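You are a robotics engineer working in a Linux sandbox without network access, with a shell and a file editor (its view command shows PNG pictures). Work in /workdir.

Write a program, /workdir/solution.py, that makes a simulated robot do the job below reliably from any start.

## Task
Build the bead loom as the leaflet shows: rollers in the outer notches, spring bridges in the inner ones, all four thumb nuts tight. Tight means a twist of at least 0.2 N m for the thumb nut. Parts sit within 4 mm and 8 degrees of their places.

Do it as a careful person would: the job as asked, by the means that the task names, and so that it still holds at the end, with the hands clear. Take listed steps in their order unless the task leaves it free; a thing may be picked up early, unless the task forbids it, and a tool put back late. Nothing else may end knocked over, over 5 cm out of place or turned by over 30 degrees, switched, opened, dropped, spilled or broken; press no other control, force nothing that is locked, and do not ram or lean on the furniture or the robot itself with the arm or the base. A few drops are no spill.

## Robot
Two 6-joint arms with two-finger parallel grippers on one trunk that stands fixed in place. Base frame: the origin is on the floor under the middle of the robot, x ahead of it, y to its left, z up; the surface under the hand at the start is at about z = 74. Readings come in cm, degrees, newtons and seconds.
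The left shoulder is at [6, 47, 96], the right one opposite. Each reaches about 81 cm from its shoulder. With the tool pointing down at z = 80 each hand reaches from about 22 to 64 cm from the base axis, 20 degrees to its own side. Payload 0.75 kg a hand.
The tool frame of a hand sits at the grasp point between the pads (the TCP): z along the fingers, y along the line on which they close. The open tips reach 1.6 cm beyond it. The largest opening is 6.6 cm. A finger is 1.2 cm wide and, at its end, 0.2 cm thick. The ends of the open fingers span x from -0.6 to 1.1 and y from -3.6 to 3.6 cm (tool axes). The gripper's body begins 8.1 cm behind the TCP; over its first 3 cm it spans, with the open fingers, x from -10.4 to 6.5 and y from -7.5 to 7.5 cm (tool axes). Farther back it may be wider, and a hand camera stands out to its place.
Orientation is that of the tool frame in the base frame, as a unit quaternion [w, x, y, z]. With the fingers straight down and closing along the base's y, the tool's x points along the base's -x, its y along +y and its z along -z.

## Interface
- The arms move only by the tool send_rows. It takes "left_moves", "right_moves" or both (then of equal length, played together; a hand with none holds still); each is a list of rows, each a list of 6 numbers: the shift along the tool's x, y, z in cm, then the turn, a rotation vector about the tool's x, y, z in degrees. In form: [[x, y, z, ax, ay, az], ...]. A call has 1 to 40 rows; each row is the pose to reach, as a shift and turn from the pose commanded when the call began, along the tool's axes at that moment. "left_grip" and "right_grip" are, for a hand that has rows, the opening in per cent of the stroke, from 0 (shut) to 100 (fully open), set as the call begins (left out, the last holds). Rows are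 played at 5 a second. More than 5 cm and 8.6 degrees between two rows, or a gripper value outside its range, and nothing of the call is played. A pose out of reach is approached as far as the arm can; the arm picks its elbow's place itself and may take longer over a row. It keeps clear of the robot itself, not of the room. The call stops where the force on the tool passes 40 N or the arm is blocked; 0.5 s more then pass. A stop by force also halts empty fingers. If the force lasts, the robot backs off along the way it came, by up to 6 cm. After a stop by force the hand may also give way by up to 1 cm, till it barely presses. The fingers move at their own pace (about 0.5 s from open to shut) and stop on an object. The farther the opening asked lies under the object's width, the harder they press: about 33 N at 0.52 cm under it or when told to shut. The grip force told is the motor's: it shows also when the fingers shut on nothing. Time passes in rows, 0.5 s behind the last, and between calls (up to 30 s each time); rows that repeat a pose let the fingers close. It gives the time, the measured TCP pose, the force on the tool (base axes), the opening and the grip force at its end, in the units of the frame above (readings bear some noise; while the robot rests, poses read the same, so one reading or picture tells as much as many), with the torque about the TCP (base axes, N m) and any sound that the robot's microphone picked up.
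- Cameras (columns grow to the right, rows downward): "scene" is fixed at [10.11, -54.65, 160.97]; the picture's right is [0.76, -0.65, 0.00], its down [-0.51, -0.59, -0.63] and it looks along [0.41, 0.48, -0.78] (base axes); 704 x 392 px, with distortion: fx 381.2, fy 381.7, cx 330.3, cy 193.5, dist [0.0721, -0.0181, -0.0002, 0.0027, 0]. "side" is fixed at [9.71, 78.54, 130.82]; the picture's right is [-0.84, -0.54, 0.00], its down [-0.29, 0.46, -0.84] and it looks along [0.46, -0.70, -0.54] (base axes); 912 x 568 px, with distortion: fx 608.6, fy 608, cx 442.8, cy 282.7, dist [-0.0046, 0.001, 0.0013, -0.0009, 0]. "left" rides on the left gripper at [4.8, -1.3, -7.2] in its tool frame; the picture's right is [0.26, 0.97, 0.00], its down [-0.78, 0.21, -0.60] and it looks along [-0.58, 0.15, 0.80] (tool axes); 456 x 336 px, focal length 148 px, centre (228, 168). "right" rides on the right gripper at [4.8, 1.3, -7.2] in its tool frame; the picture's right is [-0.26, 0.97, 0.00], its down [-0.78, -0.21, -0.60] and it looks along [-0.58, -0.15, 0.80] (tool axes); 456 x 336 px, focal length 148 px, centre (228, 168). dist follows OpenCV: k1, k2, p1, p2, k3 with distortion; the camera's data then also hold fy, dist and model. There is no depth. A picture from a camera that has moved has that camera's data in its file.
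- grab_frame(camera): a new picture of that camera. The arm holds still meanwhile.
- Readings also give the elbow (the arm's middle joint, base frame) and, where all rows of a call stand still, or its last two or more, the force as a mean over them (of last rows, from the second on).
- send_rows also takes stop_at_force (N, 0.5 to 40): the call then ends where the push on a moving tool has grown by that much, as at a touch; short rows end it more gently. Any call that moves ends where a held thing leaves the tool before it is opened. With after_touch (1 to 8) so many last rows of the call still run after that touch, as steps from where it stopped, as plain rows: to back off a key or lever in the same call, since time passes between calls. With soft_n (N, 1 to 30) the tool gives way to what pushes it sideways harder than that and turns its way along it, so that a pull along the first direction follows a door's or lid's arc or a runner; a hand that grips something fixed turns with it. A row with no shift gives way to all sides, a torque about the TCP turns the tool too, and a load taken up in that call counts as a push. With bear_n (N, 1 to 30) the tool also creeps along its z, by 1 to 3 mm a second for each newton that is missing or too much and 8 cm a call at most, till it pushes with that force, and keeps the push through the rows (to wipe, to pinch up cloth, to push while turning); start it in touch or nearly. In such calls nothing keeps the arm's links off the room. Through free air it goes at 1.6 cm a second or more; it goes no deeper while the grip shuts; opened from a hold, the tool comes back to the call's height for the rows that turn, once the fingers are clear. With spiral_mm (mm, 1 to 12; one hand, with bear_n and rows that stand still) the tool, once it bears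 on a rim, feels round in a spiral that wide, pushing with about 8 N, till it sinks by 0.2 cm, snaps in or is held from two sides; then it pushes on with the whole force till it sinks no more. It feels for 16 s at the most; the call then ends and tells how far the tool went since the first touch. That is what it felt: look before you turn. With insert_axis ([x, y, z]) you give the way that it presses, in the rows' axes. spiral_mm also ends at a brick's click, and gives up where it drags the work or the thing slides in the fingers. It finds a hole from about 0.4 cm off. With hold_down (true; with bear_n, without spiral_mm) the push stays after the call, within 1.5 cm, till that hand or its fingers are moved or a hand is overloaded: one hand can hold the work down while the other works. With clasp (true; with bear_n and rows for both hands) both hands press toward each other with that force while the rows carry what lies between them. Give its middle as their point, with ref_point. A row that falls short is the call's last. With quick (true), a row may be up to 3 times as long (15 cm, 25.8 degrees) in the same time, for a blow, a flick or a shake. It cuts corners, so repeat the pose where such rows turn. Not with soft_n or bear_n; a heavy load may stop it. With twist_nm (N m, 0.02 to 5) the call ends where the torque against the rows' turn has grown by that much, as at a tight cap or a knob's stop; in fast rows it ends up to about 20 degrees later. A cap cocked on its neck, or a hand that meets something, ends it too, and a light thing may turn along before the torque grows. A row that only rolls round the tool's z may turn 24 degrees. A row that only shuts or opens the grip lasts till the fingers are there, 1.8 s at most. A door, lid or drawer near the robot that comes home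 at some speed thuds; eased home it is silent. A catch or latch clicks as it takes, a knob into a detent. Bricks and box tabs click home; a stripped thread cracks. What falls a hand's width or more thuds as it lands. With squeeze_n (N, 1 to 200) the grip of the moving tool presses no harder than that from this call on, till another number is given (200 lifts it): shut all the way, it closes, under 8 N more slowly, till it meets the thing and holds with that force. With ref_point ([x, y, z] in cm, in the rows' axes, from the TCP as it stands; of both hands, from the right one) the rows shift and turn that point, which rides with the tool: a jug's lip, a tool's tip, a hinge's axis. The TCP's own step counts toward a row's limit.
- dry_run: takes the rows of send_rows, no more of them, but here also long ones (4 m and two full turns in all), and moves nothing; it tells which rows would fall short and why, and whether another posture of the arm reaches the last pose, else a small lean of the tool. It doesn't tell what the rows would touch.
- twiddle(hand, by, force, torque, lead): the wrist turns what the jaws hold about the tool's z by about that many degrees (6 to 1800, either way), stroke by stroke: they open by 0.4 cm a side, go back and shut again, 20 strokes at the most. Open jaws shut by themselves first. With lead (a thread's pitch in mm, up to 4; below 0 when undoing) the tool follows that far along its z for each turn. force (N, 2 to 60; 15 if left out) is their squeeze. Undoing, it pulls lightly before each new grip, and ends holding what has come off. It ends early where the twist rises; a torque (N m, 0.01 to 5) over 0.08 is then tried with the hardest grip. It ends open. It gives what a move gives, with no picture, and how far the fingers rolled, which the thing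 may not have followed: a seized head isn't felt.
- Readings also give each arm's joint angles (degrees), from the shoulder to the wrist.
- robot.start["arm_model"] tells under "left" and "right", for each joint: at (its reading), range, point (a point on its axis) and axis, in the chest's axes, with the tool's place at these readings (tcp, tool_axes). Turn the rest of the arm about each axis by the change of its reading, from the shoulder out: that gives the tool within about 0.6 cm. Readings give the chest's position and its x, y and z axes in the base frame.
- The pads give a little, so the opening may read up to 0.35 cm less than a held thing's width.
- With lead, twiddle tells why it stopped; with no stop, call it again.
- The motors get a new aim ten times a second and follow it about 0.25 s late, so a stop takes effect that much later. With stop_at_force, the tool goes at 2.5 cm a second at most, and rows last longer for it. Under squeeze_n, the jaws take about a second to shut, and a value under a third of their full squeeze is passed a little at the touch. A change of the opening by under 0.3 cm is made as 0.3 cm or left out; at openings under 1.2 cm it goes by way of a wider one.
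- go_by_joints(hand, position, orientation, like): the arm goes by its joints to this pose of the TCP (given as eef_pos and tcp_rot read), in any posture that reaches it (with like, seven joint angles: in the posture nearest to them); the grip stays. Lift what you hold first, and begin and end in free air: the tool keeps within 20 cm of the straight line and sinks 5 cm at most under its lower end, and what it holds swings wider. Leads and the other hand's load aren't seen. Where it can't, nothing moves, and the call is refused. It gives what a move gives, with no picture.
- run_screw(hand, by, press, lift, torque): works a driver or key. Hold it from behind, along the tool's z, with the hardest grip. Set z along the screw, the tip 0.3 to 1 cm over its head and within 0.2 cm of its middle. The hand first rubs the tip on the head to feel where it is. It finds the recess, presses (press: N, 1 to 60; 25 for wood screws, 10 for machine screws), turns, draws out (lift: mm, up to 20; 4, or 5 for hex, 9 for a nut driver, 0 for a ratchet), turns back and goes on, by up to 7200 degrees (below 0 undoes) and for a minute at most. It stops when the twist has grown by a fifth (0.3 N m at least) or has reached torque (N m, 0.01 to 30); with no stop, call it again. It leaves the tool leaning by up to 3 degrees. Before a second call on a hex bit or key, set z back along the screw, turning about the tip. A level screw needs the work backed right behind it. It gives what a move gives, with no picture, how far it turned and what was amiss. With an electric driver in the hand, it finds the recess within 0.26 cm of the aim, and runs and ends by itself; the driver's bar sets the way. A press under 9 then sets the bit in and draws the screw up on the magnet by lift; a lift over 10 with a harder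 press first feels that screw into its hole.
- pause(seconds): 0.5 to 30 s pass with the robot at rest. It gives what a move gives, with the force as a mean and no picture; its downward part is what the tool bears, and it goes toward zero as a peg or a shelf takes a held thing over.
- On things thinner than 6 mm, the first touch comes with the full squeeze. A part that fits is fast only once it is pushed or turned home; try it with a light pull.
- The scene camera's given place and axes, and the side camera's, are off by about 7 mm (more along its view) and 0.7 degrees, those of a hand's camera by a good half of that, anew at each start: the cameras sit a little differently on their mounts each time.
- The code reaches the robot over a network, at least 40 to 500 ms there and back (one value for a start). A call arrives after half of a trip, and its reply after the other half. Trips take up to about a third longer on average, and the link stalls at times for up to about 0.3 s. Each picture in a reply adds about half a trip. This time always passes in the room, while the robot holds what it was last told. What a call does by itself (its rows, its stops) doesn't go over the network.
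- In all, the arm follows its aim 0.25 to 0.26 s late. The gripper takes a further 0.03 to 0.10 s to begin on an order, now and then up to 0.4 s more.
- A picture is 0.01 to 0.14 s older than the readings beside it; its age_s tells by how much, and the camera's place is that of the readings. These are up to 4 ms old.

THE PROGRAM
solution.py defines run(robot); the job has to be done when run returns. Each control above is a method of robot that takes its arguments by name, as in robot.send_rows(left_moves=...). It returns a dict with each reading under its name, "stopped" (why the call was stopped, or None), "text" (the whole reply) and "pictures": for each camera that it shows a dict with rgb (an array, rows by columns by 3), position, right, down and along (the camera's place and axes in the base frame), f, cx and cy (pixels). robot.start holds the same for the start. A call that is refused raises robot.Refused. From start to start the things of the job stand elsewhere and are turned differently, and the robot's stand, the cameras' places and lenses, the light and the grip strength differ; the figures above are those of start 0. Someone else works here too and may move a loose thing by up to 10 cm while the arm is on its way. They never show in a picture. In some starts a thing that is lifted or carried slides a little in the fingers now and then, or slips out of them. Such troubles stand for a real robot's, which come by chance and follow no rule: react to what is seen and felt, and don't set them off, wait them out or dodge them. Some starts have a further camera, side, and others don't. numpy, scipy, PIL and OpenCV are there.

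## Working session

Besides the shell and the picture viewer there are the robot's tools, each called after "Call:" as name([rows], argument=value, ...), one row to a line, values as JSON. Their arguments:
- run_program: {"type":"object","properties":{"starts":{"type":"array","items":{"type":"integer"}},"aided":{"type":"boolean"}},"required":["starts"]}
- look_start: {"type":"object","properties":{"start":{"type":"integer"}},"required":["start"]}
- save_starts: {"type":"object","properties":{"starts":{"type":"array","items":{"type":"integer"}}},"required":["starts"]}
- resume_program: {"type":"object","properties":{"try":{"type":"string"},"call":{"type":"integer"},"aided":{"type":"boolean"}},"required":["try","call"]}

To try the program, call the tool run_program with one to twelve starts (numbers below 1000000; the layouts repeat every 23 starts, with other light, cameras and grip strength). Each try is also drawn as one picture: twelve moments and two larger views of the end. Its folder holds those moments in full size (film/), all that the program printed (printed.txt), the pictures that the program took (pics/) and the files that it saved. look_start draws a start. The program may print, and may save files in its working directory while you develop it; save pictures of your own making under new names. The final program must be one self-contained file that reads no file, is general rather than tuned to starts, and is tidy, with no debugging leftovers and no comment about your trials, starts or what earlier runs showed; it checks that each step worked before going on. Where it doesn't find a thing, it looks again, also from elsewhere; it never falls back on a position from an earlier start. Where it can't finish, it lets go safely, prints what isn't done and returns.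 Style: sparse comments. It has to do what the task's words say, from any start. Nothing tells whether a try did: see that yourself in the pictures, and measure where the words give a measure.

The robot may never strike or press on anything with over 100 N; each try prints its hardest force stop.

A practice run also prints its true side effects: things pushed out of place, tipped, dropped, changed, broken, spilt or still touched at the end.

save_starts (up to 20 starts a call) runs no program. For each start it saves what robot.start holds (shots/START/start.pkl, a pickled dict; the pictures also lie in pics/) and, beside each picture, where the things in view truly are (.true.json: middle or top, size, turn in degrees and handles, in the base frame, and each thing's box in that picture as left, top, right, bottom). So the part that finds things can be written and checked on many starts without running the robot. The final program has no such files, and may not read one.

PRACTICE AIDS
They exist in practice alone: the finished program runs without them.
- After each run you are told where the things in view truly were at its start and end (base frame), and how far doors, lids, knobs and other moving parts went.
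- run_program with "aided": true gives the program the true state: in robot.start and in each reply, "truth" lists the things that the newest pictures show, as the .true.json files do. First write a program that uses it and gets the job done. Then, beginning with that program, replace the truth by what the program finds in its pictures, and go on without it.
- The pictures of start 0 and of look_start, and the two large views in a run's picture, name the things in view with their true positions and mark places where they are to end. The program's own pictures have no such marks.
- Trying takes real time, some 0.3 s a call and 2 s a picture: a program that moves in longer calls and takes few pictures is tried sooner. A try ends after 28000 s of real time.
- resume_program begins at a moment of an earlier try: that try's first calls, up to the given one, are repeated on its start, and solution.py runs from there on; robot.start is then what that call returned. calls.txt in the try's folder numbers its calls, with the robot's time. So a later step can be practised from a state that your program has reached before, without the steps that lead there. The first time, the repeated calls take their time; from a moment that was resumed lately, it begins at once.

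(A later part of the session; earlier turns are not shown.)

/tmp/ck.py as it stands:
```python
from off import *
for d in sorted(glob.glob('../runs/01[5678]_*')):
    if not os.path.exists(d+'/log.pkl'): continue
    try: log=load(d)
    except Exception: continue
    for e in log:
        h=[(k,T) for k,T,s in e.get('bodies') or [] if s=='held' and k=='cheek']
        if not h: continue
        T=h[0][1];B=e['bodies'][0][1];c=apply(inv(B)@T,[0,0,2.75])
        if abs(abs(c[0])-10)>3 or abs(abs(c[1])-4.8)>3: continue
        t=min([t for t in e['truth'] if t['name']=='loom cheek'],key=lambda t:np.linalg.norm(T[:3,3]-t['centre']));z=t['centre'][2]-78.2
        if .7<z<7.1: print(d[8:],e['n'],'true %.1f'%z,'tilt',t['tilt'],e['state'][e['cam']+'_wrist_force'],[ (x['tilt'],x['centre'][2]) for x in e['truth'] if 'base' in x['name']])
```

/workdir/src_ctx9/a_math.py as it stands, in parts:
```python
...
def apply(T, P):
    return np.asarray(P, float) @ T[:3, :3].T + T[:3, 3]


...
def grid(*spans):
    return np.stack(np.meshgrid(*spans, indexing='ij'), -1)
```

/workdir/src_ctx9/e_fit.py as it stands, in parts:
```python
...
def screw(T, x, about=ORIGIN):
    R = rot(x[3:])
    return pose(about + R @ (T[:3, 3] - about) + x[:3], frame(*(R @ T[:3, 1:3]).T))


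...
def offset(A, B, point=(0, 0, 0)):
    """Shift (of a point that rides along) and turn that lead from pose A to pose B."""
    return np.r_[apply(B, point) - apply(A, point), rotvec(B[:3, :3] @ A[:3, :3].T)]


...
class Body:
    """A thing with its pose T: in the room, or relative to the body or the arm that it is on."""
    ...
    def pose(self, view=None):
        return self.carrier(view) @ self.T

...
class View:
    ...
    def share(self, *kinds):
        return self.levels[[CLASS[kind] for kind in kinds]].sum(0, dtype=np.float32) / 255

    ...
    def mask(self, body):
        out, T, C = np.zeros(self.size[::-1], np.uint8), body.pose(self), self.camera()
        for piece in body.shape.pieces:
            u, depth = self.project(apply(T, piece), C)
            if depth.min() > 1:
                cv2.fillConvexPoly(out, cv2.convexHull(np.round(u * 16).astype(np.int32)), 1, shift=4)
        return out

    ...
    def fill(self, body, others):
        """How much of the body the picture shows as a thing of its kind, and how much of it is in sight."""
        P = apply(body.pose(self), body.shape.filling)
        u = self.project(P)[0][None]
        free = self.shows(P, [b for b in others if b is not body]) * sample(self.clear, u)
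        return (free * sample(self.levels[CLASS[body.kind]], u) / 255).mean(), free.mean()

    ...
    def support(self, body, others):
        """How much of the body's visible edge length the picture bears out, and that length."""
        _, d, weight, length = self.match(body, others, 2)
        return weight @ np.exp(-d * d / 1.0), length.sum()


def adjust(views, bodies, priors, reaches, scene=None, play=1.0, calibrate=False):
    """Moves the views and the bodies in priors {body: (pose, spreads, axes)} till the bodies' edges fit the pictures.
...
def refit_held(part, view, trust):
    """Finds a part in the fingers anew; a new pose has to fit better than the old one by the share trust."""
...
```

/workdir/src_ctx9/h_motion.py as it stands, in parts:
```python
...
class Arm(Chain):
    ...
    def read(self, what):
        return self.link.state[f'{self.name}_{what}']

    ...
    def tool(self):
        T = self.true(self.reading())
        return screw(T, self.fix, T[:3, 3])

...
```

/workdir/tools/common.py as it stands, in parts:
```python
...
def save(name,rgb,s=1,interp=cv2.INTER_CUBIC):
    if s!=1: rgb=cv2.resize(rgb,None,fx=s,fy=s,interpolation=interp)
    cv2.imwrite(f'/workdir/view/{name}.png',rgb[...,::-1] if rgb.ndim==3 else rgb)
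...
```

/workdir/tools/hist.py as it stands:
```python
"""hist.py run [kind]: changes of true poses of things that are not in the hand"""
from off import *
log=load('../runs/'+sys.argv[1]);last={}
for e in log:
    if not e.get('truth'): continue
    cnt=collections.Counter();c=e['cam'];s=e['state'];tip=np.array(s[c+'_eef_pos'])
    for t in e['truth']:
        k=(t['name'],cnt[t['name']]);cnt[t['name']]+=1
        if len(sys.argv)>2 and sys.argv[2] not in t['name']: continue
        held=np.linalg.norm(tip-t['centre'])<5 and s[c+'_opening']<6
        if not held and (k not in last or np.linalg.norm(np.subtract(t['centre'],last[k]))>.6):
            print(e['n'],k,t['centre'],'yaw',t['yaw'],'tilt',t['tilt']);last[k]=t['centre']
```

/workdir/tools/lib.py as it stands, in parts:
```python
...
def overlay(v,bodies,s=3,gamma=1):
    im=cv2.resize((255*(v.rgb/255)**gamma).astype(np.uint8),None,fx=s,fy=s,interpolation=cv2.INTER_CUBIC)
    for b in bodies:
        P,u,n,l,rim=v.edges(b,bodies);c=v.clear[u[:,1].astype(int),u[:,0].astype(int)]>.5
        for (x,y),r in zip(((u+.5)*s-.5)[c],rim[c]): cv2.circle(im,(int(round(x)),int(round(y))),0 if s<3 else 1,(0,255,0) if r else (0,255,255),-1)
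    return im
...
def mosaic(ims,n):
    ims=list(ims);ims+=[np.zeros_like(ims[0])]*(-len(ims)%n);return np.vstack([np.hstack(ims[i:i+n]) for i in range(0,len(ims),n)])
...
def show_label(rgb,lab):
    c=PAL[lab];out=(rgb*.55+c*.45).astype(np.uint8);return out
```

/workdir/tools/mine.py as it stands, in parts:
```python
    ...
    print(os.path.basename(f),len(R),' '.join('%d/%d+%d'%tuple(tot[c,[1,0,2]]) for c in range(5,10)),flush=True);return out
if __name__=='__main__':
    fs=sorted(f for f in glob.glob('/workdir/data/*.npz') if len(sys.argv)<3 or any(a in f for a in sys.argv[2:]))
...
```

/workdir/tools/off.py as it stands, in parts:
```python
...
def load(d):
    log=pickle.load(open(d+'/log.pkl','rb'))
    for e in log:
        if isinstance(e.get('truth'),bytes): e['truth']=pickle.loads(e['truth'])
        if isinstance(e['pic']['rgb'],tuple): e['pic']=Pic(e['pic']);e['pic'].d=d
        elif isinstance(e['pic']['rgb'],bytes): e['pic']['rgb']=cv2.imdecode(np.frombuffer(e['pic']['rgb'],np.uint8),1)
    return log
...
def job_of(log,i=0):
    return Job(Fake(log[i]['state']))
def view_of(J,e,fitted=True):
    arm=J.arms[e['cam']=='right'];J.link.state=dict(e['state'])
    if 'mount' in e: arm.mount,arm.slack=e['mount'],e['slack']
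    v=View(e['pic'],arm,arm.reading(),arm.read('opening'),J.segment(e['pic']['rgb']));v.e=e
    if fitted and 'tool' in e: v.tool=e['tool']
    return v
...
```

```bash
cd /workdir/tools; cp /tmp/ck.py ck.py; python3 ck.py; cat sv4.py; M=ro python3 sv4.py 018_start99 266,268,270,278,281 1.5
```

```text
016_start49 204 true 4.4 tilt 3 [-1.3, -1.4, -1.0] [(0, 78.4)]
016_start56 175 true 0.7 tilt 2 [-0.5, 1.8, 2.5] [(0, 78.4)]
016_start56 221 true 1.1 tilt 1 [-5.9, -5.6, -0.4] [(0, 78.4)]
016_start56 231 true 1.3 tilt 0 [-6.2, -7.5, -0.1] [(0, 78.4)]
016_start68 192 true 5.9 tilt 7 [0.4, 0.8, -0.1] [(0, 78.4)]
016_start68 196 true 1.9 tilt 2 [1.9, 2.1, 4.0] [(0, 78.4)]
016_start68 198 true 2.4 tilt 1 [2.2, 0.4, 0.4] [(0, 78.4)]
016_start68 215 true 0.9 tilt 1 [3.5, -0.8, 0.1] [(0, 78.4)]
016_start68 225 true 0.8 tilt 1 [-0.9, -0.3, 0.5] [(0, 78.4)]
017_start75 234 true 1.7 tilt 2 [1.7, 2.6, 0.0] [(0, 78.4)]
017_start75 236 true 0.9 tilt 1 [-4.1, -4.9, 2.1] [(0, 78.4)]
017_start75 253 true 1.1 tilt 1 [5.1, 6.1, 0.5] [(0, 78.4)]
017_start79 296 true 0.8 tilt 1 [-7.1, -10.0, 7.5] [(0, 78.4)]
017_start79 298 true 1.0 tilt 1 [-5.4, -3.5, -0.3] [(0, 78.4)]
017_start79 306 true 1.1 tilt 2 [-6.8, -9.3, 10.6] [(0, 78.4)]
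017_start79 308 true 1.2 tilt 2 [-5.0, -8.0, 7.6] [(0, 78.4)]
017_start79 316 true 1.3 tilt 1 [-10.3, -17.6, 21.3] [(0, 78.4)]
017_start79 318 true 1.3 tilt 1 [-3.0, -8.2, 20.9] [(0, 78.4)]
018_start104 221 true 0.9 tilt 2 [3.2, -1.6, -4.1] [(0, 78.4)]
018_start104 228 true 0.8 tilt 2 [-0.2, 0.1, -3.7] [(0, 78.4)]
018_start114 223 true 0.9 tilt 1 [2.8, 2.4, -3.8] [(0, 78.4)]
018_start95 188 true 0.7 tilt 1 [0.9, -0.2, -3.4] [(0, 78.4)]
018_start95 195 true 1.0 tilt 1 [2.9, -2.8, -3.5] [(0, 78.4)]
"""sv4.py run n1,n2.. [scale] : overlay of logged bodies"""
from off import *
log=load('../runs/'+sys.argv[1]);J=job_of(log);ims=[];s=int(sys.argv[3]) if len(sys.argv)>3 else 2
crop=[int(a) for a in sys.argv[4].split(',')] if len(sys.argv)>4 else [0,0,456,336]
for n in map(int,sys.argv[2].split(',')):
    e=min(log,key=lambda e:abs(e['n']-n));v=view_of(J,e);cut=lambda im:im[crop[1]*s:crop[3]*s,crop[0]*s:crop[2]*s]
    mode=os.environ.get('M','o')
    if 'r' in mode: ims.append(cut(overlay(v,[],s,.7)))
    if 'o' in mode: ims.append(cut(overlay(v,bodies_of(e) if e.get('bodies') else [],s,.7)))
    if 'n' in mode: ims.append(cut(cv2.resize(show_label(e['pic']['rgb'],v.prob.argmax(0)),None,fx=s,fy=s,interpolation=0)))
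save('a',mosaic(ims,int(os.environ.get('C',2))))Traceback (most recent call last):
  File "/workdir/tools/sv4.py", line 3, in <module>
    log=load('../runs/'+sys.argv[1]);J=job_of(log);ims=[];s=int(sys.argv[3]) if len(sys.argv)>3 else 2
                                                            ~~~^^^^^^^^^^^^^
ValueError: invalid literal for int() with base 10: '1.5'
```

```bash
cd /workdir/tools; M=ro C=4 python3 sv4.py 018_start99 266,268,270,278 2 130,40,330,220; python3 hist.py 018_start99 cheek | sed -n 5,22p
```

```text
189 ('loom cheek', 2) [33.4, -16.8, 78.2] yaw -78.0 tilt 0
220 ('loom cheek', 0) [29.4, 2.8, 78.2] yaw -79.0 tilt 0
241 ('loom cheek', 3) [43.1, -4.6, 92.6] yaw 157.0 tilt 48
258 ('loom cheek', 3) [42.2, 33.9, 76.7] yaw -30.0 tilt 0
278 ('loom cheek', 0) [28.8, 3.7, 78.1] yaw -77.0 tilt 1
278 ('loom cheek', 2) [33.4, -15.8, 78.3] yaw -77.0 tilt 1
281 ('loom cheek', 0) [28.5, 4.3, 78.2] yaw -76.0 tilt 1
281 ('loom cheek', 2) [33.6, -15.1, 78.3] yaw -75.0 tilt 1
292 ('loom cheek', 3) [42.1, 32.9, 77.5] yaw 29.0 tilt 90
348 ('loom cheek', 3) [41.2, -7.4, 92.8] yaw -70.0 tilt 49
374 ('loom cheek', 3) [43.1, -12.5, 78.2] yaw 105.0 tilt 0
397 ('loom cheek', 1) [40.3, -6.6, 95.7] yaw 98.0 tilt 30
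409 ('loom cheek', 1) [42.7, 33.8, 77.5] yaw 120.0 tilt 90
466 ('loom cheek', 1) [35.9, -7.8, 92.5] yaw 93.0 tilt 62
486 ('loom cheek', 1) [36.5, 0.5, 78.7] yaw -89.0 tilt 0
511 ('loom cheek', 1) [37.8, 6.8, 78.2] yaw -75.0 tilt 0
963 ('loom cheek', 2) [33.6, -14.5, 78.2] yaw -76.0 tilt 0
972 ('loom cheek', 0) [28.7, 5.0, 78.2] yaw -76.0 tilt 0
```

View /workdir/view/a.png

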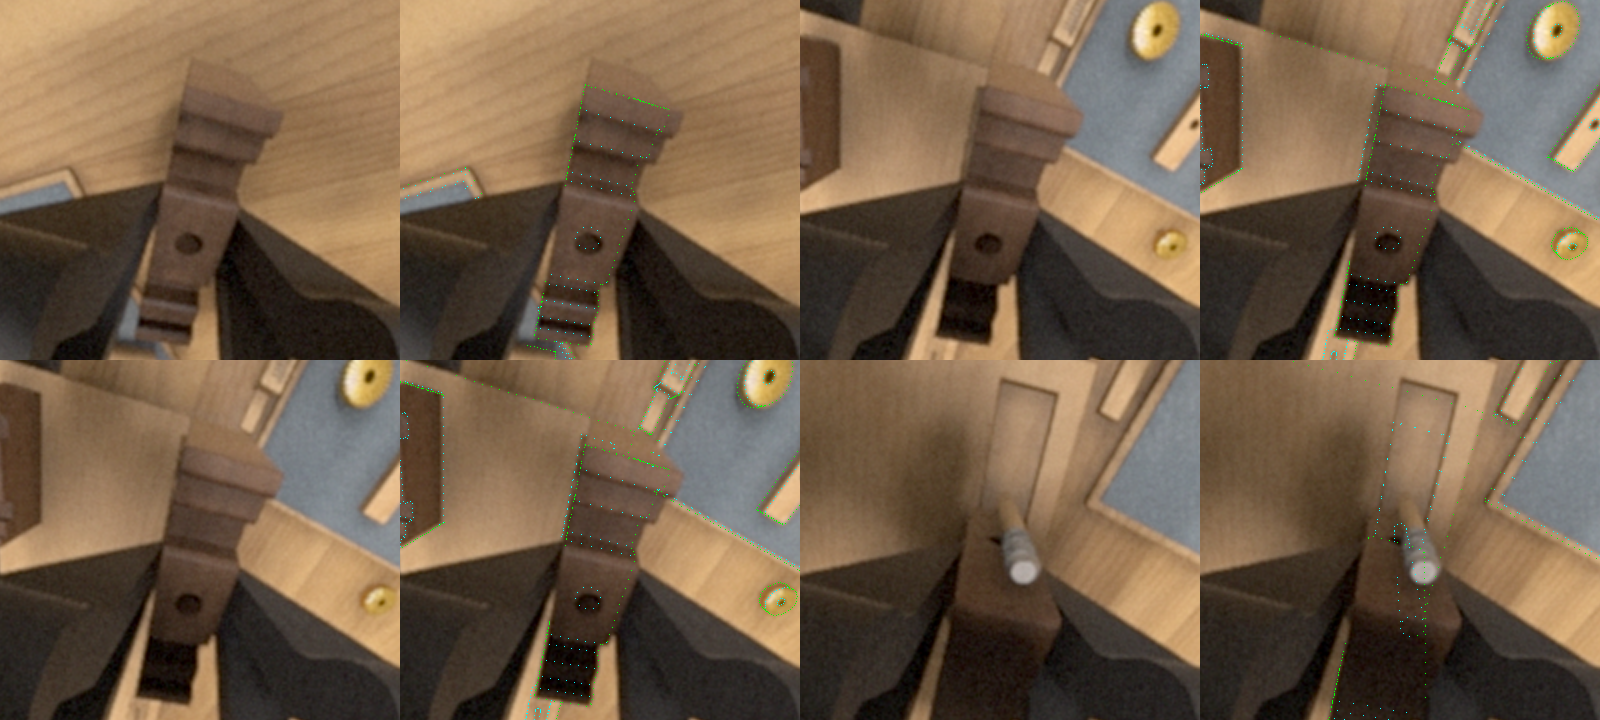

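```bash
cd /workdir; sed -n 215,325p src/e_fit.py; ls tools
```

```text
            movers = [(m, s) for m, s in movers if m in slots and not isinstance(m, Chain)]
            if movers:
                J, d, weight, _ = v.match(body, scene, reach)
                if weight.any():
                    terms.append((np.concatenate([slots[m] for m, _ in movers]),
                                  np.hstack([s * J for _, s in movers]), d, weight))
        x = np.zeros(size)
        for scale in (0.6, 0.35, 0.25):
            H, g = H0.copy(), g0.copy()
            for index, A, d, weight in terms:
                w = weight / (1 + ((d - A @ x[index]) / (scale * reach + 0.1)) ** 2) / (0.8 + 0.3 * reach) ** 2
                H[np.ix_(index, index)] += A.T @ (A * w[:, None])
                g[index] += A.T @ (w * d)
            x = np.linalg.solve(H, g)
        moved = {b: inv(b.carrier(views[0])) @ screw(b.pose(views[0]), x[slots[b]]) for b in priors}
        for body, T in moved.items():
            body.T = T
        for v in views if play else ():
            v.tool = screw(v.tool, x[slots[v]])
        for a in arms:
            a.slack = a.slack + x[slots[a]]
    cover = np.linalg.inv(H)
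    levers = {b: lever(apply(b.pose(views[0]), b.shape.middle)) for b in priors}
    return {b: A @ cover[np.ix_(slots[b], slots[b])] @ A.T for b, A in levers.items()}


def refit_held(part, view, trust):
    """Finds a part in the fingers anew; a new pose has to fit better than the old one by the share trust."""
    gain = 2 * view.share(part.kind) + view.share('finger') - 1

    def slid(x, z, pitch):
        return Body(part.kind, pose(TIP, rot(Y * pitch)) @ pose([x, 0, z] - TIP) @ part.T, part.on)

    @functools.cache
    def cover(slide):
        return gain[view.mask(slid(*slide)) > 0].sum()

    def worth(body):
        found, length = view.support(body, [])
        return found - 0.4 * length + 0.01 * gain[view.mask(body) > 0].sum() + trust * length * (body is part)

    best, tries = (0, 0, 0), [slid(0, 0, 0)]
    for size in (0.75, 0.25):
        for _ in range(4):
            best = max(map(tuple, best + size * grid([0, -1, 1], [0, -1, 1], [0, -16, 16]).reshape(-1, 3)), key=cover)
    tries.append(slid(*best))
    for body in tries:
        adjust([view], [body], {body: (body.T, [0.4, 0.06, 0.4, 2, 8, 2], view.tool[:3, :3])}, [6, 4, 3, 2, 2], play=0)
    part.T = max([part] + [b for b in tries if np.dot(view.fill(b, []), (1, -0.35)) > 0], key=worth).T


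def find_mount(views, given):
    """Where the camera truly sits on the hand, from the outlines of the fingers."""
    sides = [(0, 1), (1, 2), (2, 3), (3, 0), (0, 4), (1, 5), (2, 6), (3, 7)]

    def outline(v):
        ends = []
        for s in SIGNS:
            V = finger(v.opening, s, (0, 4.2))
            ring = cv2.convexHull(v.project(V, given)[0].astype(np.float32), returnPoints=False).ravel()
            ends += [V[[a, b]] for a, b in zip(ring, np.roll(ring, -1)) if (a, b) in sides or (b, a) in sides]
        P, D = [], []
        for a, b in ends:
            pixels = np.linalg.norm(np.diff(v.project(np.array([a, b]), given)[0], axis=0))
            share = np.arange(2, pixels - 1.9, 2.0) / pixels
            P.append(a + np.outer(share, b - a))
            D.append(np.tile(b - a, (len(share), 1)))
        P, D = np.vstack(P), np.vstack(D)
        t = v.project(P + 0.01 * D, given)[0] - v.project(P, given)[0]
        return P, unit(t[:, ::-1] * [1, -1])

    def camera(x):
        return screw(given, x, given[:3, 3])

    marks = [(v, *outline(v)) for v in views]
    darks = [cv2.GaussianBlur(v.share('finger'), (0, 0), 1.5) for v in views[:3]]

    def contrast(shift):
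        total = 0
        for (v, P, n), dark in zip(marks, darks):
            u = v.project(P, shifted(given, shift))[0]
            total += (sample(dark, (u - 3 * n)[None]) - sample(dark, (u + 3 * n)[None])).sum()
        return total

    across = np.arange(-1.0, 1.1, 0.25)
    x = np.r_[max((given[:3, :3] @ d for d in itertools.product(across, across, 2 * across)), key=contrast), 0, 0, 0]
    spread = np.array([0.5, 0.5, 0.6, 0.25, 0.25, 0.25])
    for reach in (6, 4, 3, 2, 2):
        H, g = np.diag(spread ** -2), -x / spread ** 2
        for v, P, n in marks:
            u = v.project(P, camera(x))[0]
            steps = np.arange(-reach - 1, reach + 1.01, 0.5)
            grey = sample(v.rgb, u[:, None] + steps[:, None] * n[:, None]).mean(2)
            rise = grey[:, 2:] - grey[:, :-2]
            d, height = best_peak(rise, steps[1:-1], rise / (grey[:, :-2] + 30))
            A = np.transpose([((v.project(P, camera(x + 0.01 * e))[0] - u) * n).sum(1) * 100 for e in np.eye(6)])
            w = (height > 12) / (1 + (d / (0.3 * reach)) ** 2) / 4
            H, g = H + A.T @ (A * w[:, None]), g + A.T @ (w * d)
        x = x + np.linalg.solve(H, g)
    return camera(x)


def given_mount(picture, reading):
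    return inv(reading) @ pose(picture['position'], frame(picture['down'], picture['along']))


def reading_of(state, name):
    w, x, y, z = state[name + '_tcp_rot']
    return pose(state[name + '_eef_pos'], Rotation.from_quat([x, y, z, w]).as_matrix())
barstat.py
bartq.py
chkm.py
chkm2.py
chock.py
ck.py
closeups.py
common.py
dims.py
dims2.py
ed.py
fing.py
fing2.py
fitcams.py
fr.py
fr2.py
hist.py
kin.py
label0.py
label1.py
label2.py
lib.py
lib0.py
mine.py
mounts.pkl
moved.py
off.py
ortho.py
resume.py
showhard.py
showlab.py
shownet.py
side.py
st.py
sv.py
sv2.py
sv3.py
sv4.py
sv5.py
t_basket.py
t_chain.py
t_crowd.py
t_held.py
t_leaf.py
t_plan.py
t_scene.py
t_shove.py
t_sl.py
t_slide.py
t_sticky.py
t_survey.py
t_top.py
t_why.py
tb.py
tr.py
train.py
```

```bash
cd /workdir/tools; cat t_held.py | head -30; python3 - <<'E'
import re,glob,collections
import numpy as np
np.set_printoptions(precision=2,suppress=True,linewidth=200)
H=collections.defaultdict(list)
for f in sorted(glob.glob('../runs/01[78]_*/dev.txt')):
    kind=None
    for l in open(f):
        m=re.search(r'take \w+ (\w+) tilt (\d+)',l)
        if m: kind=m[1];tl=int(m[2])
        m=re.search(r'\[(\d+) .*held \[(.*?)\] support \[(.*?)\]',l)
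        if m and kind:
            e=[float(x) for x in m[2].split()];H[kind].append(e)
            if abs(e[4])>3.5: print(f[8:-8],m[1],kind,tl,e,m[3])
            kind=None
for k,v in H.items(): print(k,len(v),np.median(v,0),1.48*np.median(np.abs(v-np.median(v,0)),0))
E
```

```text
from off import *
from multiprocessing import Pool
cv2.setNumThreads(1)
def seqs(log):
    out=[];last=None
    for e in log:
        h=[(k,T) for k,T,s in e.get('bodies') or [] if s=='held']
        if h and e.get('truth'):
            if last!=(h[0][0],e['cam']): out.append([])
            out[-1].append((e,h[0][0],inv(e['tool'])@h[0][1]))
        last=(h[0][0],e['cam']) if h else None
    return out
def truth_of(e,b,v):
    c=[t for t in e['truth'] if KIND.get(t['name'])==b.kind];p=apply(b.pose(v),b.shape.middle)
    tb=[t for t in e['truth'] if t['name']=='loom base']
    if not c or not tb: return None
    t=min(c,key=lambda t:np.linalg.norm(p-t['centre']));d=(e['bodies'][0][1][:3,3]-tb[0]['centre'])*[1,1,0]
    return (v.tool[:3,:3].T@(t['centre']+d-p),t) if np.linalg.norm(p-t['centre'])<2 else None
def job(d):
    log=load(d);J=job_of(log);out=[]
    for s in seqs(log):
        T1=None;txt=[]
        for e,k,T in s[:int(os.environ.get('N',4))]:
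            v=view_of(J,e);b=Body(k,T if T1 is None else T1,v.arm);T0=b.T;pro,con=v.votes(k);sc=lambda b:((pro-con)[v.mask(b)>0].sum()/v.mask(b).sum(),v.support(b,[])[0]);s0=sc(b)
            J.refit_held(b,v);o=offset(T0,b.T,b.shape.middle);s1=sc(b)
            if T1 is None: T1=b.T
            r=truth_of(e,Body(k,T1,v.arm),v)
            if r: txt.append('%d err(%.2f %.2f) fit(%.2f %.2f %.1f) m%+.2f s%+d/%d tl %d/%.0f'%(e['n'],r[0][0],r[0][2],o[0],o[2],o[4],s1[0]-s0[0],s1[1]-s0[1],s0[1],r[1]['tilt'],angle((v.tool@T1)[:3,2],Z)))
        out.append(d[-3:]+' '+k[:3]+' '+' | '.join(txt))
    return out
017_start75 820 nut 0 [-0.08, 0.02, 0.08, 0.23, 3.67, 0.0] 47. 57.
017_start75 953 nut 2 [-0.02, -0.01, 0.19, -1.14, 3.9, -0.13] 54. 62.
017_start79 804 nut 14 [0.06, 0.0, -0.21, -0.18, 3.9, 0.08] 41. 51.
017_start83 541 nut 0 [-0.11, -0.01, 0.11, -0.04, 4.67, 0.0] 43. 49.
017_start83 731 nut 4 [0.16, -0.02, -0.71, -0.42, -21.25, -0.1] 37. 46.
018_start101 773 nut 8 [-0.0, 0.0, 0.25, -0.17, 4.79, 0.02] 47. 57.
018_start102 617 nut 0 [-0.0, 0.02, -0.04, -0.05, 3.51, -0.0] 49. 63.
018_start103 1227 nut 5 [0.03, 0.01, 0.12, -0.22, 4.21, -0.01] 45. 58.
018_start104 549 nut 1 [-0.11, -0.02, 0.11, 0.01, 4.21, -0.0] 47. 54.
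018_start104 576 nut 1 [-0.03, 0.02, 0.18, 0.49, 5.61, 0.04] 49. 57.
018_start104 629 nut 2 [0.12, -0.0, -0.13, 0.23, 11.1, -0.12] 43. 56.
018_start112 486 bar 26 [0.04, 0.0, -0.02, -1.77, -10.05, 0.33] 67. 95.
018_start112 760 nut 8 [0.08, 0.01, 0.03, 0.77, 8.8, -0.2] 33. 53.
018_start114 403 bridge 0 [-2.32, -0.01, 4.26, -0.36, 23.1, -0.47]  7. 22.
018_start114 900 nut 0 [-0.07, 0.01, 0.05, 0.17, -3.54, 0.01] 39. 49.
018_start92 287 cheek 0 [-0.7, 0.05, 0.72, 0.23, -8.78, 0.25] 118. 205.
018_start92 786 nut 7 [0.08, 0.01, -0.11, -0.09, -8.24, -0.02] 41. 53.
018_start95 418 bridge 4 [-0.17, -0.02, 0.75, 3.1, 6.34, 1.2] 103. 188.
018_start99 266 cheek 1 [-0.46, 0.02, 0.15, -0.03, -6.44, -0.62] 148. 228.
018_start99 392 cheek 46 [0.12, -0.0, 2.34, -0.9, 19.71, 1.34] 33. 39.
018_start99 461 cheek 1 [-0.2, 0.02, 0.06, -0.37, -3.6, 0.23]  78. 116.
018_start99 655 bridge 1 [-0.18, 0.07, 0.45, -1.36, -4.46, -0.03] 103. 201.
018_start99 871 nut 1 [0.02, -0.01, 0.06, 0.45, 4.29, -0.03] 44. 51.
cheek 69 [-0.06  0.   -0.07  0.13  0.19  0.01] [0.06 0.03 0.16 1.07 0.78 0.36]
roller 27 [-0.07  0.    0.04  0.   -0.03  0.1 ] [0.07 0.03 0.1  0.   0.5  0.28]
bridge 26 [-0.08 -0.01  0.18 -0.11 -0.84  0.07] [0.06 0.03 0.15 0.4  0.7  0.22]
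bar 50 [ 0.01  0.    0.04 -0.1   0.28  0.01] [0.06 0.01 0.08 0.86 0.86 0.42]
nut 50 [-0.04  0.01  0.04  0.11  2.13  0.  ] [0.1  0.01 0.13 0.27 1.92 0.01]
```

```bash
cd /workdir/tools; cat > t_held2.py <<'E'
"""t_held2.py run:n ... : prior pose | net | refit"""
from off import *
import re
def prior_of(d,e,v):
    k,T=[(k,T) for k,T,s in e['bodies'] if s=='held'][0];T=inv(e['tool'])@T
    m=re.search(r'\[%d \d+s\]   held \[(.*?)\]'%e['n'],open(d+'/dev.txt').read())
    if m: o=np.array(m[1].split(),float);T=screw(T,-o,apply(T,SHAPES[k].middle))
    return Body(k,T,v.arm)
if __name__=='__main__':
  ims=[]
  for a in sys.argv[1:]:
    d,n=a.split(':');d='../runs/'+d;log=load(d);J=job_of(log);e=[e for e in log if e['n']==int(n)][0];v=view_of(J,e);b=prior_of(d,e,v);cut=lambda im:im[10:460,230:690][::1,::1];T=b.T;s0=v.support(b,[])
    A=cut(overlay(v,[b],2,.7));refit_held(b,v,0);print(a,np.round(s0),np.round(v.support(b,[])),offset(T,b.T,b.shape.middle).round(2))
    ims+=[cv2.resize(x,(300,294),interpolation=cv2.INTER_AREA) for x in (A,cut(cv2.resize(show_label(e['pic']['rgb'],v.prob.argmax(0)),None,fx=2,fy=2,interpolation=0)),cut(overlay(v,[b],2,.7)))]
  save('a',mosaic(ims,6))
E
python3 t_held2.py 018_start92:287 018_start114:403 018_start95:418 018_start99:655 018_start99:392 018_start112:486 018_start99:266 018_start104:629
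```

```text
018_start92:287 [ 94. 214.] [130. 214.] [-0.12  0.04  0.12 -0.58  0.06 -0.06]
018_start114:403 [ 30. 106.] [ 9. 28.] [-3.19  0.01  3.99  0.63  7.68  1.28]
018_start95:418 [ 74. 196.] [151. 200.] [ 0.28 -0.07 -0.05 -0.05 -0.66 -0.34]
018_start99:655 [ 73. 196.] [114. 202.] [-0.07  0.05  0.37 -1.3  -5.03  0.05]
018_start99:392 [34. 92.] [70. 90.] [-0.06  0.03 -0.16 -0.67  3.19  0.47]
018_start112:486 [40. 88.] [64. 89.] [ 0.04 -0.02 -0.02 -1.79 -9.86  0.81]
018_start99:266 [ 79. 230.] [163. 232.] [ 0.01 -0.   -0.41 -0.03  1.18 -0.61]
018_start104:629 [19. 51.] [42. 55.] [ 0.14 -0.   -0.16  0.39 11.4  -0.22]
```

View /workdir/view/a.png

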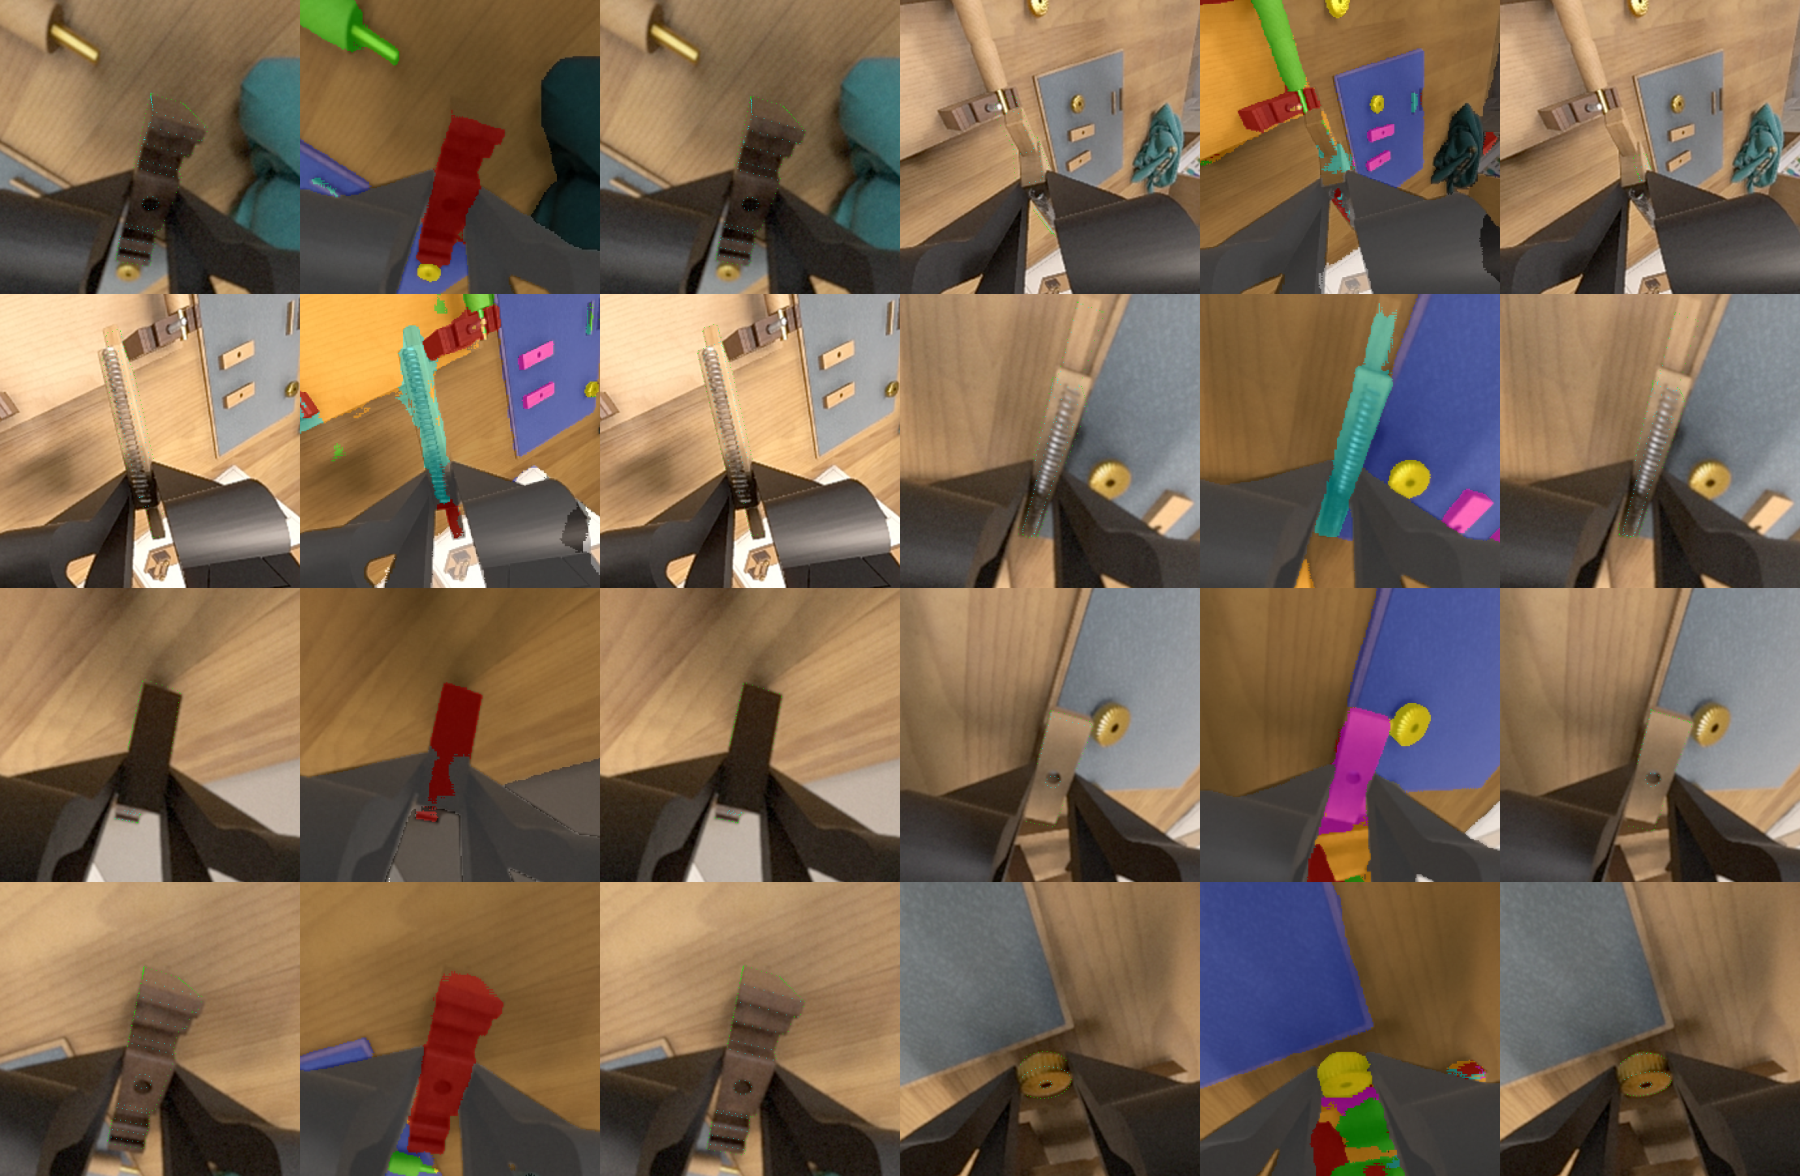

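```bash
cd /workdir; cat tools/ed.py; cat > tools/e1.py <<'E'
from ed import *
s=open('/workdir/src/e_fit.py').read()
a=s.index('def refit_held');b=s.index('def find_mount')
s=s[:a]+'''def refit_held(part, view, trust):
    """Finds a part in the fingers anew; a new pose has to fit better than the old one by the share trust."""
    gain = 2 * view.share(part.kind) + view.share('finger') - 1
    size, visible = view.support(part, [])[1], view.fill(part, [])[1]

    def slid(x, z, pitch):
        return Body(part.kind, pose(TIP, rot(Y * pitch)) @ pose([x, 0, z] - TIP) @ part.T, part.on)

    def fitted(slide, spread, reaches):
        body = slid(*slide)
        adjust([view], [body], {body: (body.T, spread, view.tool[:3, :3])}, reaches, play=0)
        return body

    @functools.cache
    def cover(slide):
        return gain[view.mask(slid(*slide)) > 0].sum()

    def recognised(body):
        there, shown = view.fill(body, [])
        return there > 0.35 * max(shown, 0.8 * visible)

    def worth(body):
        found, length = view.support(body, [])
        change = offset(part.T, body.T, apply(inv(part.T), TIP)) / [0.5, 0.5, 0.8, 6, 5, 6]
        doubt = trust * (body is not part) + 0.12 * min(change @ change, 1)
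        return found - 0.4 * length + 0.01 * gain[view.mask(body) > 0].sum() - doubt * size

    best = (0, 0, 0)
    for step in (0.75, 0.25):
        for _ in range(4):
            best = max(map(tuple, best + step * grid([0, -1, 1], [0, -1, 1], [0, -16, 16]).reshape(-1, 3)), key=cover)
    near = [fitted((0, z, 0), [0.15, 0.06, 0.2, 1.5, 1.5, 1], [3, 3, 2]) for z in (-0.3, 0, 0.3)]
    far = [fitted(slide, [0.4, 0.06, 0.4, 2, 8, 2], [6, 4, 3, 2, 2]) for slide in {(0, 0, 0), best}]
    part.T = max([part] + near + list(filter(recognised, far)), key=worth).T


'''+s[b:]
open('/workdir/src/e_fit.py','w').write(s)
E
cd tools; cat > t_held3.py <<'E'
from t_held2 import *
from multiprocessing import Pool
cv2.setNumThreads(1)
src=open('/workdir/src_ctx9/e_fit.py').read();exec(src[src.index('def refit_held'):src.index('def find_mount')].replace('refit_held','old_refit'))
def job(d):
    log=load(d);J=job_of(log);out=[];prev=None
    for i,e in enumerate(log):
        h=[k for k,T,s in e.get('bodies') or [] if s=='held'];key=h and (h[0],e['cam'])
        if h and key!=prev:
            v=view_of(J,e);T0=prior_of(d,e,v).T;es=[x for x in log[i:i+3] if any(s=='held' for _,_,s in x.get('bodies') or []) and x['cam']==e['cam']];r=[]
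            for x in es:
                v=view_of(J,x);r.append([])
                for f in(old_refit,refit_held): b=Body(h[0],T0,v.arm);f(b,v,0);r[-1].append(offset(T0,b.T)[[0,2,4]])
            if len(r)==3: out.append((d[8:],e['n'],h[0],np.array(r)))
        prev=key
    return out
with Pool(2) as p: R=sum(p.map(job,sorted(glob.glob('../runs/018_*')),1),[])
for k in COUNTS:
    A=np.array([r[3] for r in R if r[2]==k]);sp=np.ptp(A,axis=1);print(k,len(A),'spread mean',sp.mean(0).round(2).tolist(),'median',np.median(sp,0).round(2).tolist())
for d,n,k,r in R:
    if k!='nut' and (np.ptp(r[:,:,2],axis=0).max()>3 or np.abs(r[:,:,2]).max()>4): print(d,n,k,'old',r[:,0,2].round(1),'new',r[:,1,2].round(1))
E
python3 e1.py; time python3 t_held3.py
```

```text
import os
os.chdir('/workdir')
def sub(p,*pairs):
    s=open(p).read()
    for a,b in pairs:
        assert s.count(a)==1,(p,a,s.count(a))
        s=s.replace(a,b)
    open(p,'w').write(s)
cheek 40 spread mean [[0.02, 0.05, 0.3], [0.03, 0.05, 0.34]] median [[0.01, 0.03, 0.19], [0.02, 0.03, 0.26]]
roller 18 spread mean [[0.02, 0.04, 0.49], [0.01, 0.04, 0.42]] median [[0.01, 0.04, 0.2], [0.01, 0.04, 0.25]]
bridge 18 spread mean [[0.07, 0.07, 1.38], [0.07, 0.11, 1.13]] median [[0.03, 0.05, 0.72], [0.03, 0.09, 0.71]]
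bar 37 spread mean [[0.05, 0.07, 1.37], [0.03, 0.06, 0.86]] median [[0.03, 0.04, 0.92], [0.02, 0.05, 0.7]]
nut 33 spread mean [[0.11, 0.12, 2.93], [0.09, 0.13, 2.66]] median [[0.09, 0.11, 2.15], [0.08, 0.12, 2.04]]
018_start102 424 bridge old [-0.8  1.7  4.1] new [-0.8 -0.8  0.2]
018_start104 411 bar old [0.  4.  2.8] new [0.1 0.9 2.8]
018_start112 343 bar old [-0.6  2.  -1.6] new [-0.6  2.   0.6]
018_start112 486 bar old [-9.9  1.2  0.9] new [-0.3  1.2  0.9]
018_start99 655 bridge old [ -5.  -10.   -9.9] new [ -1.8 -10.   -9.9]
real	1m17.862s
user	2m8.170s
sys	0m12.212s
```

```bash
cd /workdir; sed -n '/^\[655/,/SEATED/p' runs/018_start99/dev.txt | cut -c1-150; grep -B8 -A3 "base is not" runs/018_start{103,92,95,112,114,104}/dev.txt | cut -c15-170 | head -40;  grep -B6 -A1 "roller has slipped\|nut has shifted\|do not get down" runs/018*/dev.txt | cut -c15-170
```

```text
[655 1491s]   held [-0.18  0.07  0.45 -1.36 -4.46 -0.03] support [103. 201.] fill 0.92 open 1.08
[657 1500s]   held [ 0.7  -0.05  0.    2.64 -4.79  0.42] support [133. 193.] fill 0.90 open 1.08
[657 1500s]     misfit [ 0.35 -0.85  2.55  5.22 -3.06 -0.84] F [0.9, -1.4, 1.0]
[661 1507s]     misfit [-0.09  0.04  0.33 -0.12  0.32  0.05] F [-0.1, -0.2, 1.1]
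[662 1509s]     misfit [-0.04  0.05 -0.12  0.1   0.19 -0.15] F [0.4, 1.8, 5.9]
[663 1509s]     misfit [-0.04  0.03 -0.19  0.2   0.17 -0.16] F [0.4, 1.8, 5.9]
[669 1519s]    seen bridge [ 0.01  0.01  0.01 -0.13  0.04  0.04] 0.94 [120. 199.]
[669 1519s] SEATED bridge [-8.1  0. ] truth (array([0.05, 0.09, 0.04]), 0.0, 0)
103/dev.txt-[925 1641s] SEATED nut [-10.    4.8] truth (array([20.02,  0.04,  0.  ]), -5.0, 0)
103/dev.txt-[925 1641s] checkpoint
103/dev.txt-[930 1654s] inspect nut [44.32 44.01 75.55] up [0.01 0.   1.  ] moved [0.15 0.34] fix [ 0.07 -0.01 -0.14 -0.25  0.44  0.  ]
103/dev.txt-[930 1654s] take left nut tilt 0 cost 0 w 2.54 q [ -4. -51. 101.   0.  40.  -5.]
103/dev.txt-[934 1660s]   closed at 2.84 for 2.54
103/dev.txt-[936 1661s]   held [-0.34  0.02  0.33  0.55  3.19 -0.03] support [40. 50.] fill 1.00 open 2.44
103/dev.txt-[938 1667s]   held [-0.13 -0.    0.24  0.12 25.33 -0.03] support [38. 43.] fill 1.00 open 2.26
103/dev.txt-[938 1667s]    base False [0. 0.] support 7 139
103/dev.txt:[938 1667s] TROUBLE the base is not where it was
103/dev.txt-[939 1668s] set_down [51.5 29.  74.8] [0. 0. 1.] tilt 29
103/dev.txt-[940 1670s]   > send_rows {} | stopped in row 1 (left hand): the held thing left the tool; the commanded pose is now the measured one
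103/dev.txt-[984 1746s] survey 16 base [ 41.46 -11.84  59.38] stretch 61.7 front 26.0 [[40.5, -10.8, 61.0]] [ 0.7  0.6 -1.6 -4.2 -3.2 -2.5] [-0.7  0.5 -0.4 

103/dev.txt-[1158 2087s] survey 16 base [32.33 -6.49 97.69] stretch 53.2 front 26.0 [[31.6, -5.9, 98.0]] [ 0.6 -0.2  0.  -4.5 -4.3 -3.1] [-0.3  0.3 -0.5 -2.
103/dev.txt-[1158 2087s] checkpoint
103/dev.txt-[1162 2113s] inspect nut [52.45 17.62 75.56] up [ 0.01 -0.    1.  ] moved [ 0.04 59.01] fix [ 0.08 -0.02 -0.02  0.01  0.61  0.19]
103/dev.txt-[1162 2113s] take left nut tilt 0 cost 0 w 2.54 q [-32. -26.  50.   0.  65.  -2.]
103/dev.txt-[1168 2120s]   closed at 2.84 for 2.54
103/dev.txt-[1170 2122s]   held [-0.19  0.03  0.17  0.14  2.21 -0.01] support [46. 54.] fill 1.00 open 2.44
103/dev.txt-[1172 2126s]   held [-0.59  0.02  0.76 -0.05 11.45  0.01] support [30. 46.] fill 0.99 open 2.38
103/dev.txt-[1172 2126s]    base False [0. 0.] support 33 172
103/dev.txt:[1172 2126s] TROUBLE the base is not where it was
103/dev.txt-[1173 2129s]   > send_rows {} | stopped in row 4 (left hand): the held thing left the tool; the commanded pose is now the measured one
103/dev.txt-[1217 2202s] survey 15 base [32.23 -7.26 95.23] stretch 54.1 front 25.0 [[31.3, -6.5, 96.0]] [ 0.7  0.8 -1.3 -4.1 -3.5 -3. ] [-0.5  0.6 -1.2 -2.
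103/dev.txt-[1217 2202s]    seen bar [-0.01  0.03  0.01 -0.04  0.01 -0.09] 0.17 [29. 76.]
92/dev.txt-[197 403s]     misfit [ 0.04 -0.06 -0.07 -0.48 -0.26 -0.06] F [-1.4, -0.9, 1.9]
92/dev.txt-[203 412s]    seen cheek [-0.07  0.04 -0.07  0.4   0.98  0.65] 0.88 [ 45. 184.]
92/dev.txt-[203 412s] SEATED cheek [-10.   -4.8] truth (array([-0.  , -0.  , -0.05]), 0.0, 0)
92/dev.txt-[203 412s] checkpoint
92/dev.txt-[210 428s] inspect cheek [77.41 37.14 76.73] up [ 0. -0.  1.] moved [0.08 1.31] fix [-0.11  0.05  0.17  0.18 -0.08  0.04]
92/dev.txt-[210 428s] take left cheek tilt 38 cost 30 w 1.8 q [ -2.  -8.  20. -24.  47.  76.]
92/dev.txt:[214 436s] TROUBLE the fingers do not get down
92/dev.txt-[259 524s] survey 16 base [39.1   0.05 90.  ] stretch 53.9 front 30.0 [[39.3, 0.0, -90.0]] [-0.5  0.9 -1.   1.7  1.7 -1.8] [ 0.   0.4 -0.5  0.2  

92/dev.txt-[683 1309s]     misfit [-0.02 -0.15  0.75 -0.14  0.51 -0.21] F [-0.3, 2.0, 7.7]
92/dev.txt-[684 1309s]   held [  0.21  -0.05  -0.2   -0.67 -19.73  -0.12] support [42. 55.] fill 0.99 open 2.43
92/dev.txt-[684 1309s]     misfit [  0.08   0.1    0.89 -14.77  13.89   0.31] F [-0.3, 2.0, 7.7]
92/dev.txt-[686 1316s]     misfit [ 0.07  0.05  0.88  0.33 -0.05  0.08] F [-3.9, 6.1, 10.7]
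92/dev.txt-[687 1316s]     misfit [ 0.01  0.01  0.93  0.32 -0.06  0.02] F [-3.9, 6.1, 10.7]
92/dev.txt-[689 1318s]   held [ 0.12 -0.   -0.29  0.05 -0.69  0.02] support [38. 50.] fill 0.96 open 2.43
92/dev.txt:[689 1318s] TROUBLE the nut has shifted in the fingers
92/dev.txt-[690 1320s] set_down [61.28 34.84 74.77] [0.01 0.   1.  ] tilt 19

95/dev.txt-[240 434s] SEATED cheek [10.   4.8] truth (array([ 0.07, -0.05, -0.05]), 0.0, 0)
95/dev.txt-[240 434s] checkpoint
95/dev.txt-[246 446s] inspect roller [41.44 27.21 75.91] up [ 0.02 -0.    1.  ] moved [0.18 1.19] fix [-0.11 -0.13 -0.03 -0.13  0.38 -0.04]
95/dev.txt-[246 446s] take left roller tilt 1 cost 6 w 2.2 q [-28. -46.  89.  -0.  47. -19.]
95/dev.txt-[253 454s]   held [-0.01  0.05  0.02 -0.03  0.22  1.01] support [ 94. 107.] fill 0.89 open 2.06
95/dev.txt-[254 456s]   > send_rows {} | stopped in row 5 (left hand): the held thing left the tool; the commanded pose is now the measured one
95/dev.txt:[254 456s] TROUBLE the roller has slipped out
95/dev.txt-[298 528s] survey 16 base [ 32.2   -6.11 -87.82] stretch 53.7 front 20.0 [[32.4, -6.0, 92.0]] [ 0.2  0.2 -0.  -0.9  0.1  1.3] [-0.   0.1 -0.3 -0.
```

```bash
cd /workdir; python3 - <<'E'
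import re,glob
for f in sorted(glob.glob('runs/018_*/dev.txt')):
    out=None
    for l in open(f):
        m=re.search(r'\[(\d+) .*take \w+ (\w+) tilt (\d+)',l)
        if m: out=[f[14:-8],m[1],'t'+m[3]] if m[2]=='nut' else None
        if out is None: continue
        m=re.search(r'misfit \[(.*?)\] F \[(.*?)\]',l)
        if m:
            e=[float(x) for x in m[1].split()];F=eval(m[2])
            if e[2]<2.5: out.append('%.2f/%.0f'%(e[2],F[2]))
        m=re.search(r'held \[(.*?)\]',l)
        if m and abs(float(m[1].split()[4]))>4: out.append('p%.0f'%float(m[1].split()[4]))
        if 'spiral' in l: out.append('S')
        m=re.search(r'(UN)?SEATED nut.*array\(\[(.*?)\]\).*, (\d+)\)',l)
        if m: out.append('%s=%.1f/%s'%(m[1] or '',eval(m[2])[2]+.63,m[3]) if abs(eval(m[2])[0])+abs(eval(m[2])[1])<1 else (m[1] or '')+'=?')
        if 'TROUBLE' in l or 'set_down' in l: out.append(l[12:50].strip())
        if m or 'TROUBLE' in l or 'set_down' in l: print(' '.join(out));out=None
E
```

```text
101 532 t0 1.22/6 0.60/5 0.60/6 0.60/6 =0.6/0
101 646 t0 1.22/4 1.19/14 S 0.58/-1 0.58/6 0.58/6 =0.6/0
101 766 t8 p5 1.18/7 1.08/9 S 0.54/6 0.54/8 0.54/8 =?
101 884 t5 0.91/1 0.53/6 0.71/6 =0.6/0
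102 582 t0 1.05/2 0.63/2 0.63/4 0.63/4 =0.6/0
102 610 t0 0.60/6 0.57/15 0.76/15 =0.6/0
102 638 t2 2.00/-0 1.25/1 1.13/11 S 0.68/6 0.67/5 0.67/5 UN=0.6/0
102 666 t2 1.22/4 1.16/7 S p4 0.66/6 0.63/6 0.63/6 =0.6/0
102 700 t5 2.45/-1 1.06/4 0.71/4 0.65/2 0.66/2 =?
103 871 t0 1.08/2 0.86/2 0.62/4 0.59/4 =0.6/0
103 901 t6 2.33/1 1.04/1 0.59/1 0.58/11 0.60/11 =?
103 930 t0 p25 TROUBLE the base is not where it was
103 1047 t0 TROUBLE the nut has slipped out
103 1103 t1 TROUBLE the fingers did not close on
103 1162 t0 p11 TROUBLE the base is not where it was
103 1221 t5 p4 1.17/0 0.97/1 0.83/12 p4 0.84/12 =0.6/0
104 543 t1 p4 1.14/6 0.54/3 0.54/7 0.79/7 =?
104 570 t1 p6 0.72/2 0.72/9 0.71/9 =0.6/0
104 595 t7 0.92/2 0.54/5 0.59/5 =0.6/0
104 622 t2 p11 1.33/6 1.28/10 S 0.54/4 0.55/7 0.53/7 =0.6/0
112 610 t0 1.07/8 0.99/7 0.46/10 0.66/10 =?
112 638 t1 0.85/1 0.49/12 0.69/12 =0.6/0
112 753 t8 p9 p-7 1.27/7 0.70/3 0.60/9 0.64/9 =0.6/0
112 960 t10 set_down [31.5   8.   75.95] [0. 0. 1.
112 994 t10 0.84/1 0.55/6 0.66/6 =0.6/0
114 833 t1 1.19/8 0.63/1 0.50/10 0.67/10 =?
114 864 t9 1.26/11 0.71/5 0.71/6 0.71/6 =0.6/0
114 892 t0 p8 1.45/7 1.38/10 S 0.74/6 0.73/12 0.75/12 =0.6/0
114 1237 t14 p6 2.21/1 1.41/14 1.33/19 S 0.56/6 0.55/11 0.56/11 =0.6/0
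92 668 t0 1.43/10 0.75/4 0.75/8 p-20 0.89/8 0.88/11 0.93/11 TROUBLE the nut has shifted in the fin
92 746 t0 1.49/12 1.25/10 S p12 0.66/5 0.61/6 p4 0.73/6 =0.6/0
92 780 t7 p-8 1.07/1 0.91/7 0.91/7 0.44/7 =0.6/0
92 807 t13 p-8 2.46/1 0.84/-0 0.23/2 0.23/2 0.32/2 =?
92 1058 t10 set_down [36.    0.5  75.95] [0. 0. 1
92 1093 t0 0.72/7 0.70/9 0.77/9 =0.6/0
99 811 t0 0.84/2 0.67/11 0.67/11 =?
99 839 t1 0.83/2 0.48/7 p5 0.75/7 =0.6/0
99 864 t1 p4 1.22/5 0.66/2 0.65/7 p6 0.72/7 =0.6/0
99 892 t20 0.95/2 0.42/7 0.27/10 0.38/10 =0.6/0
```

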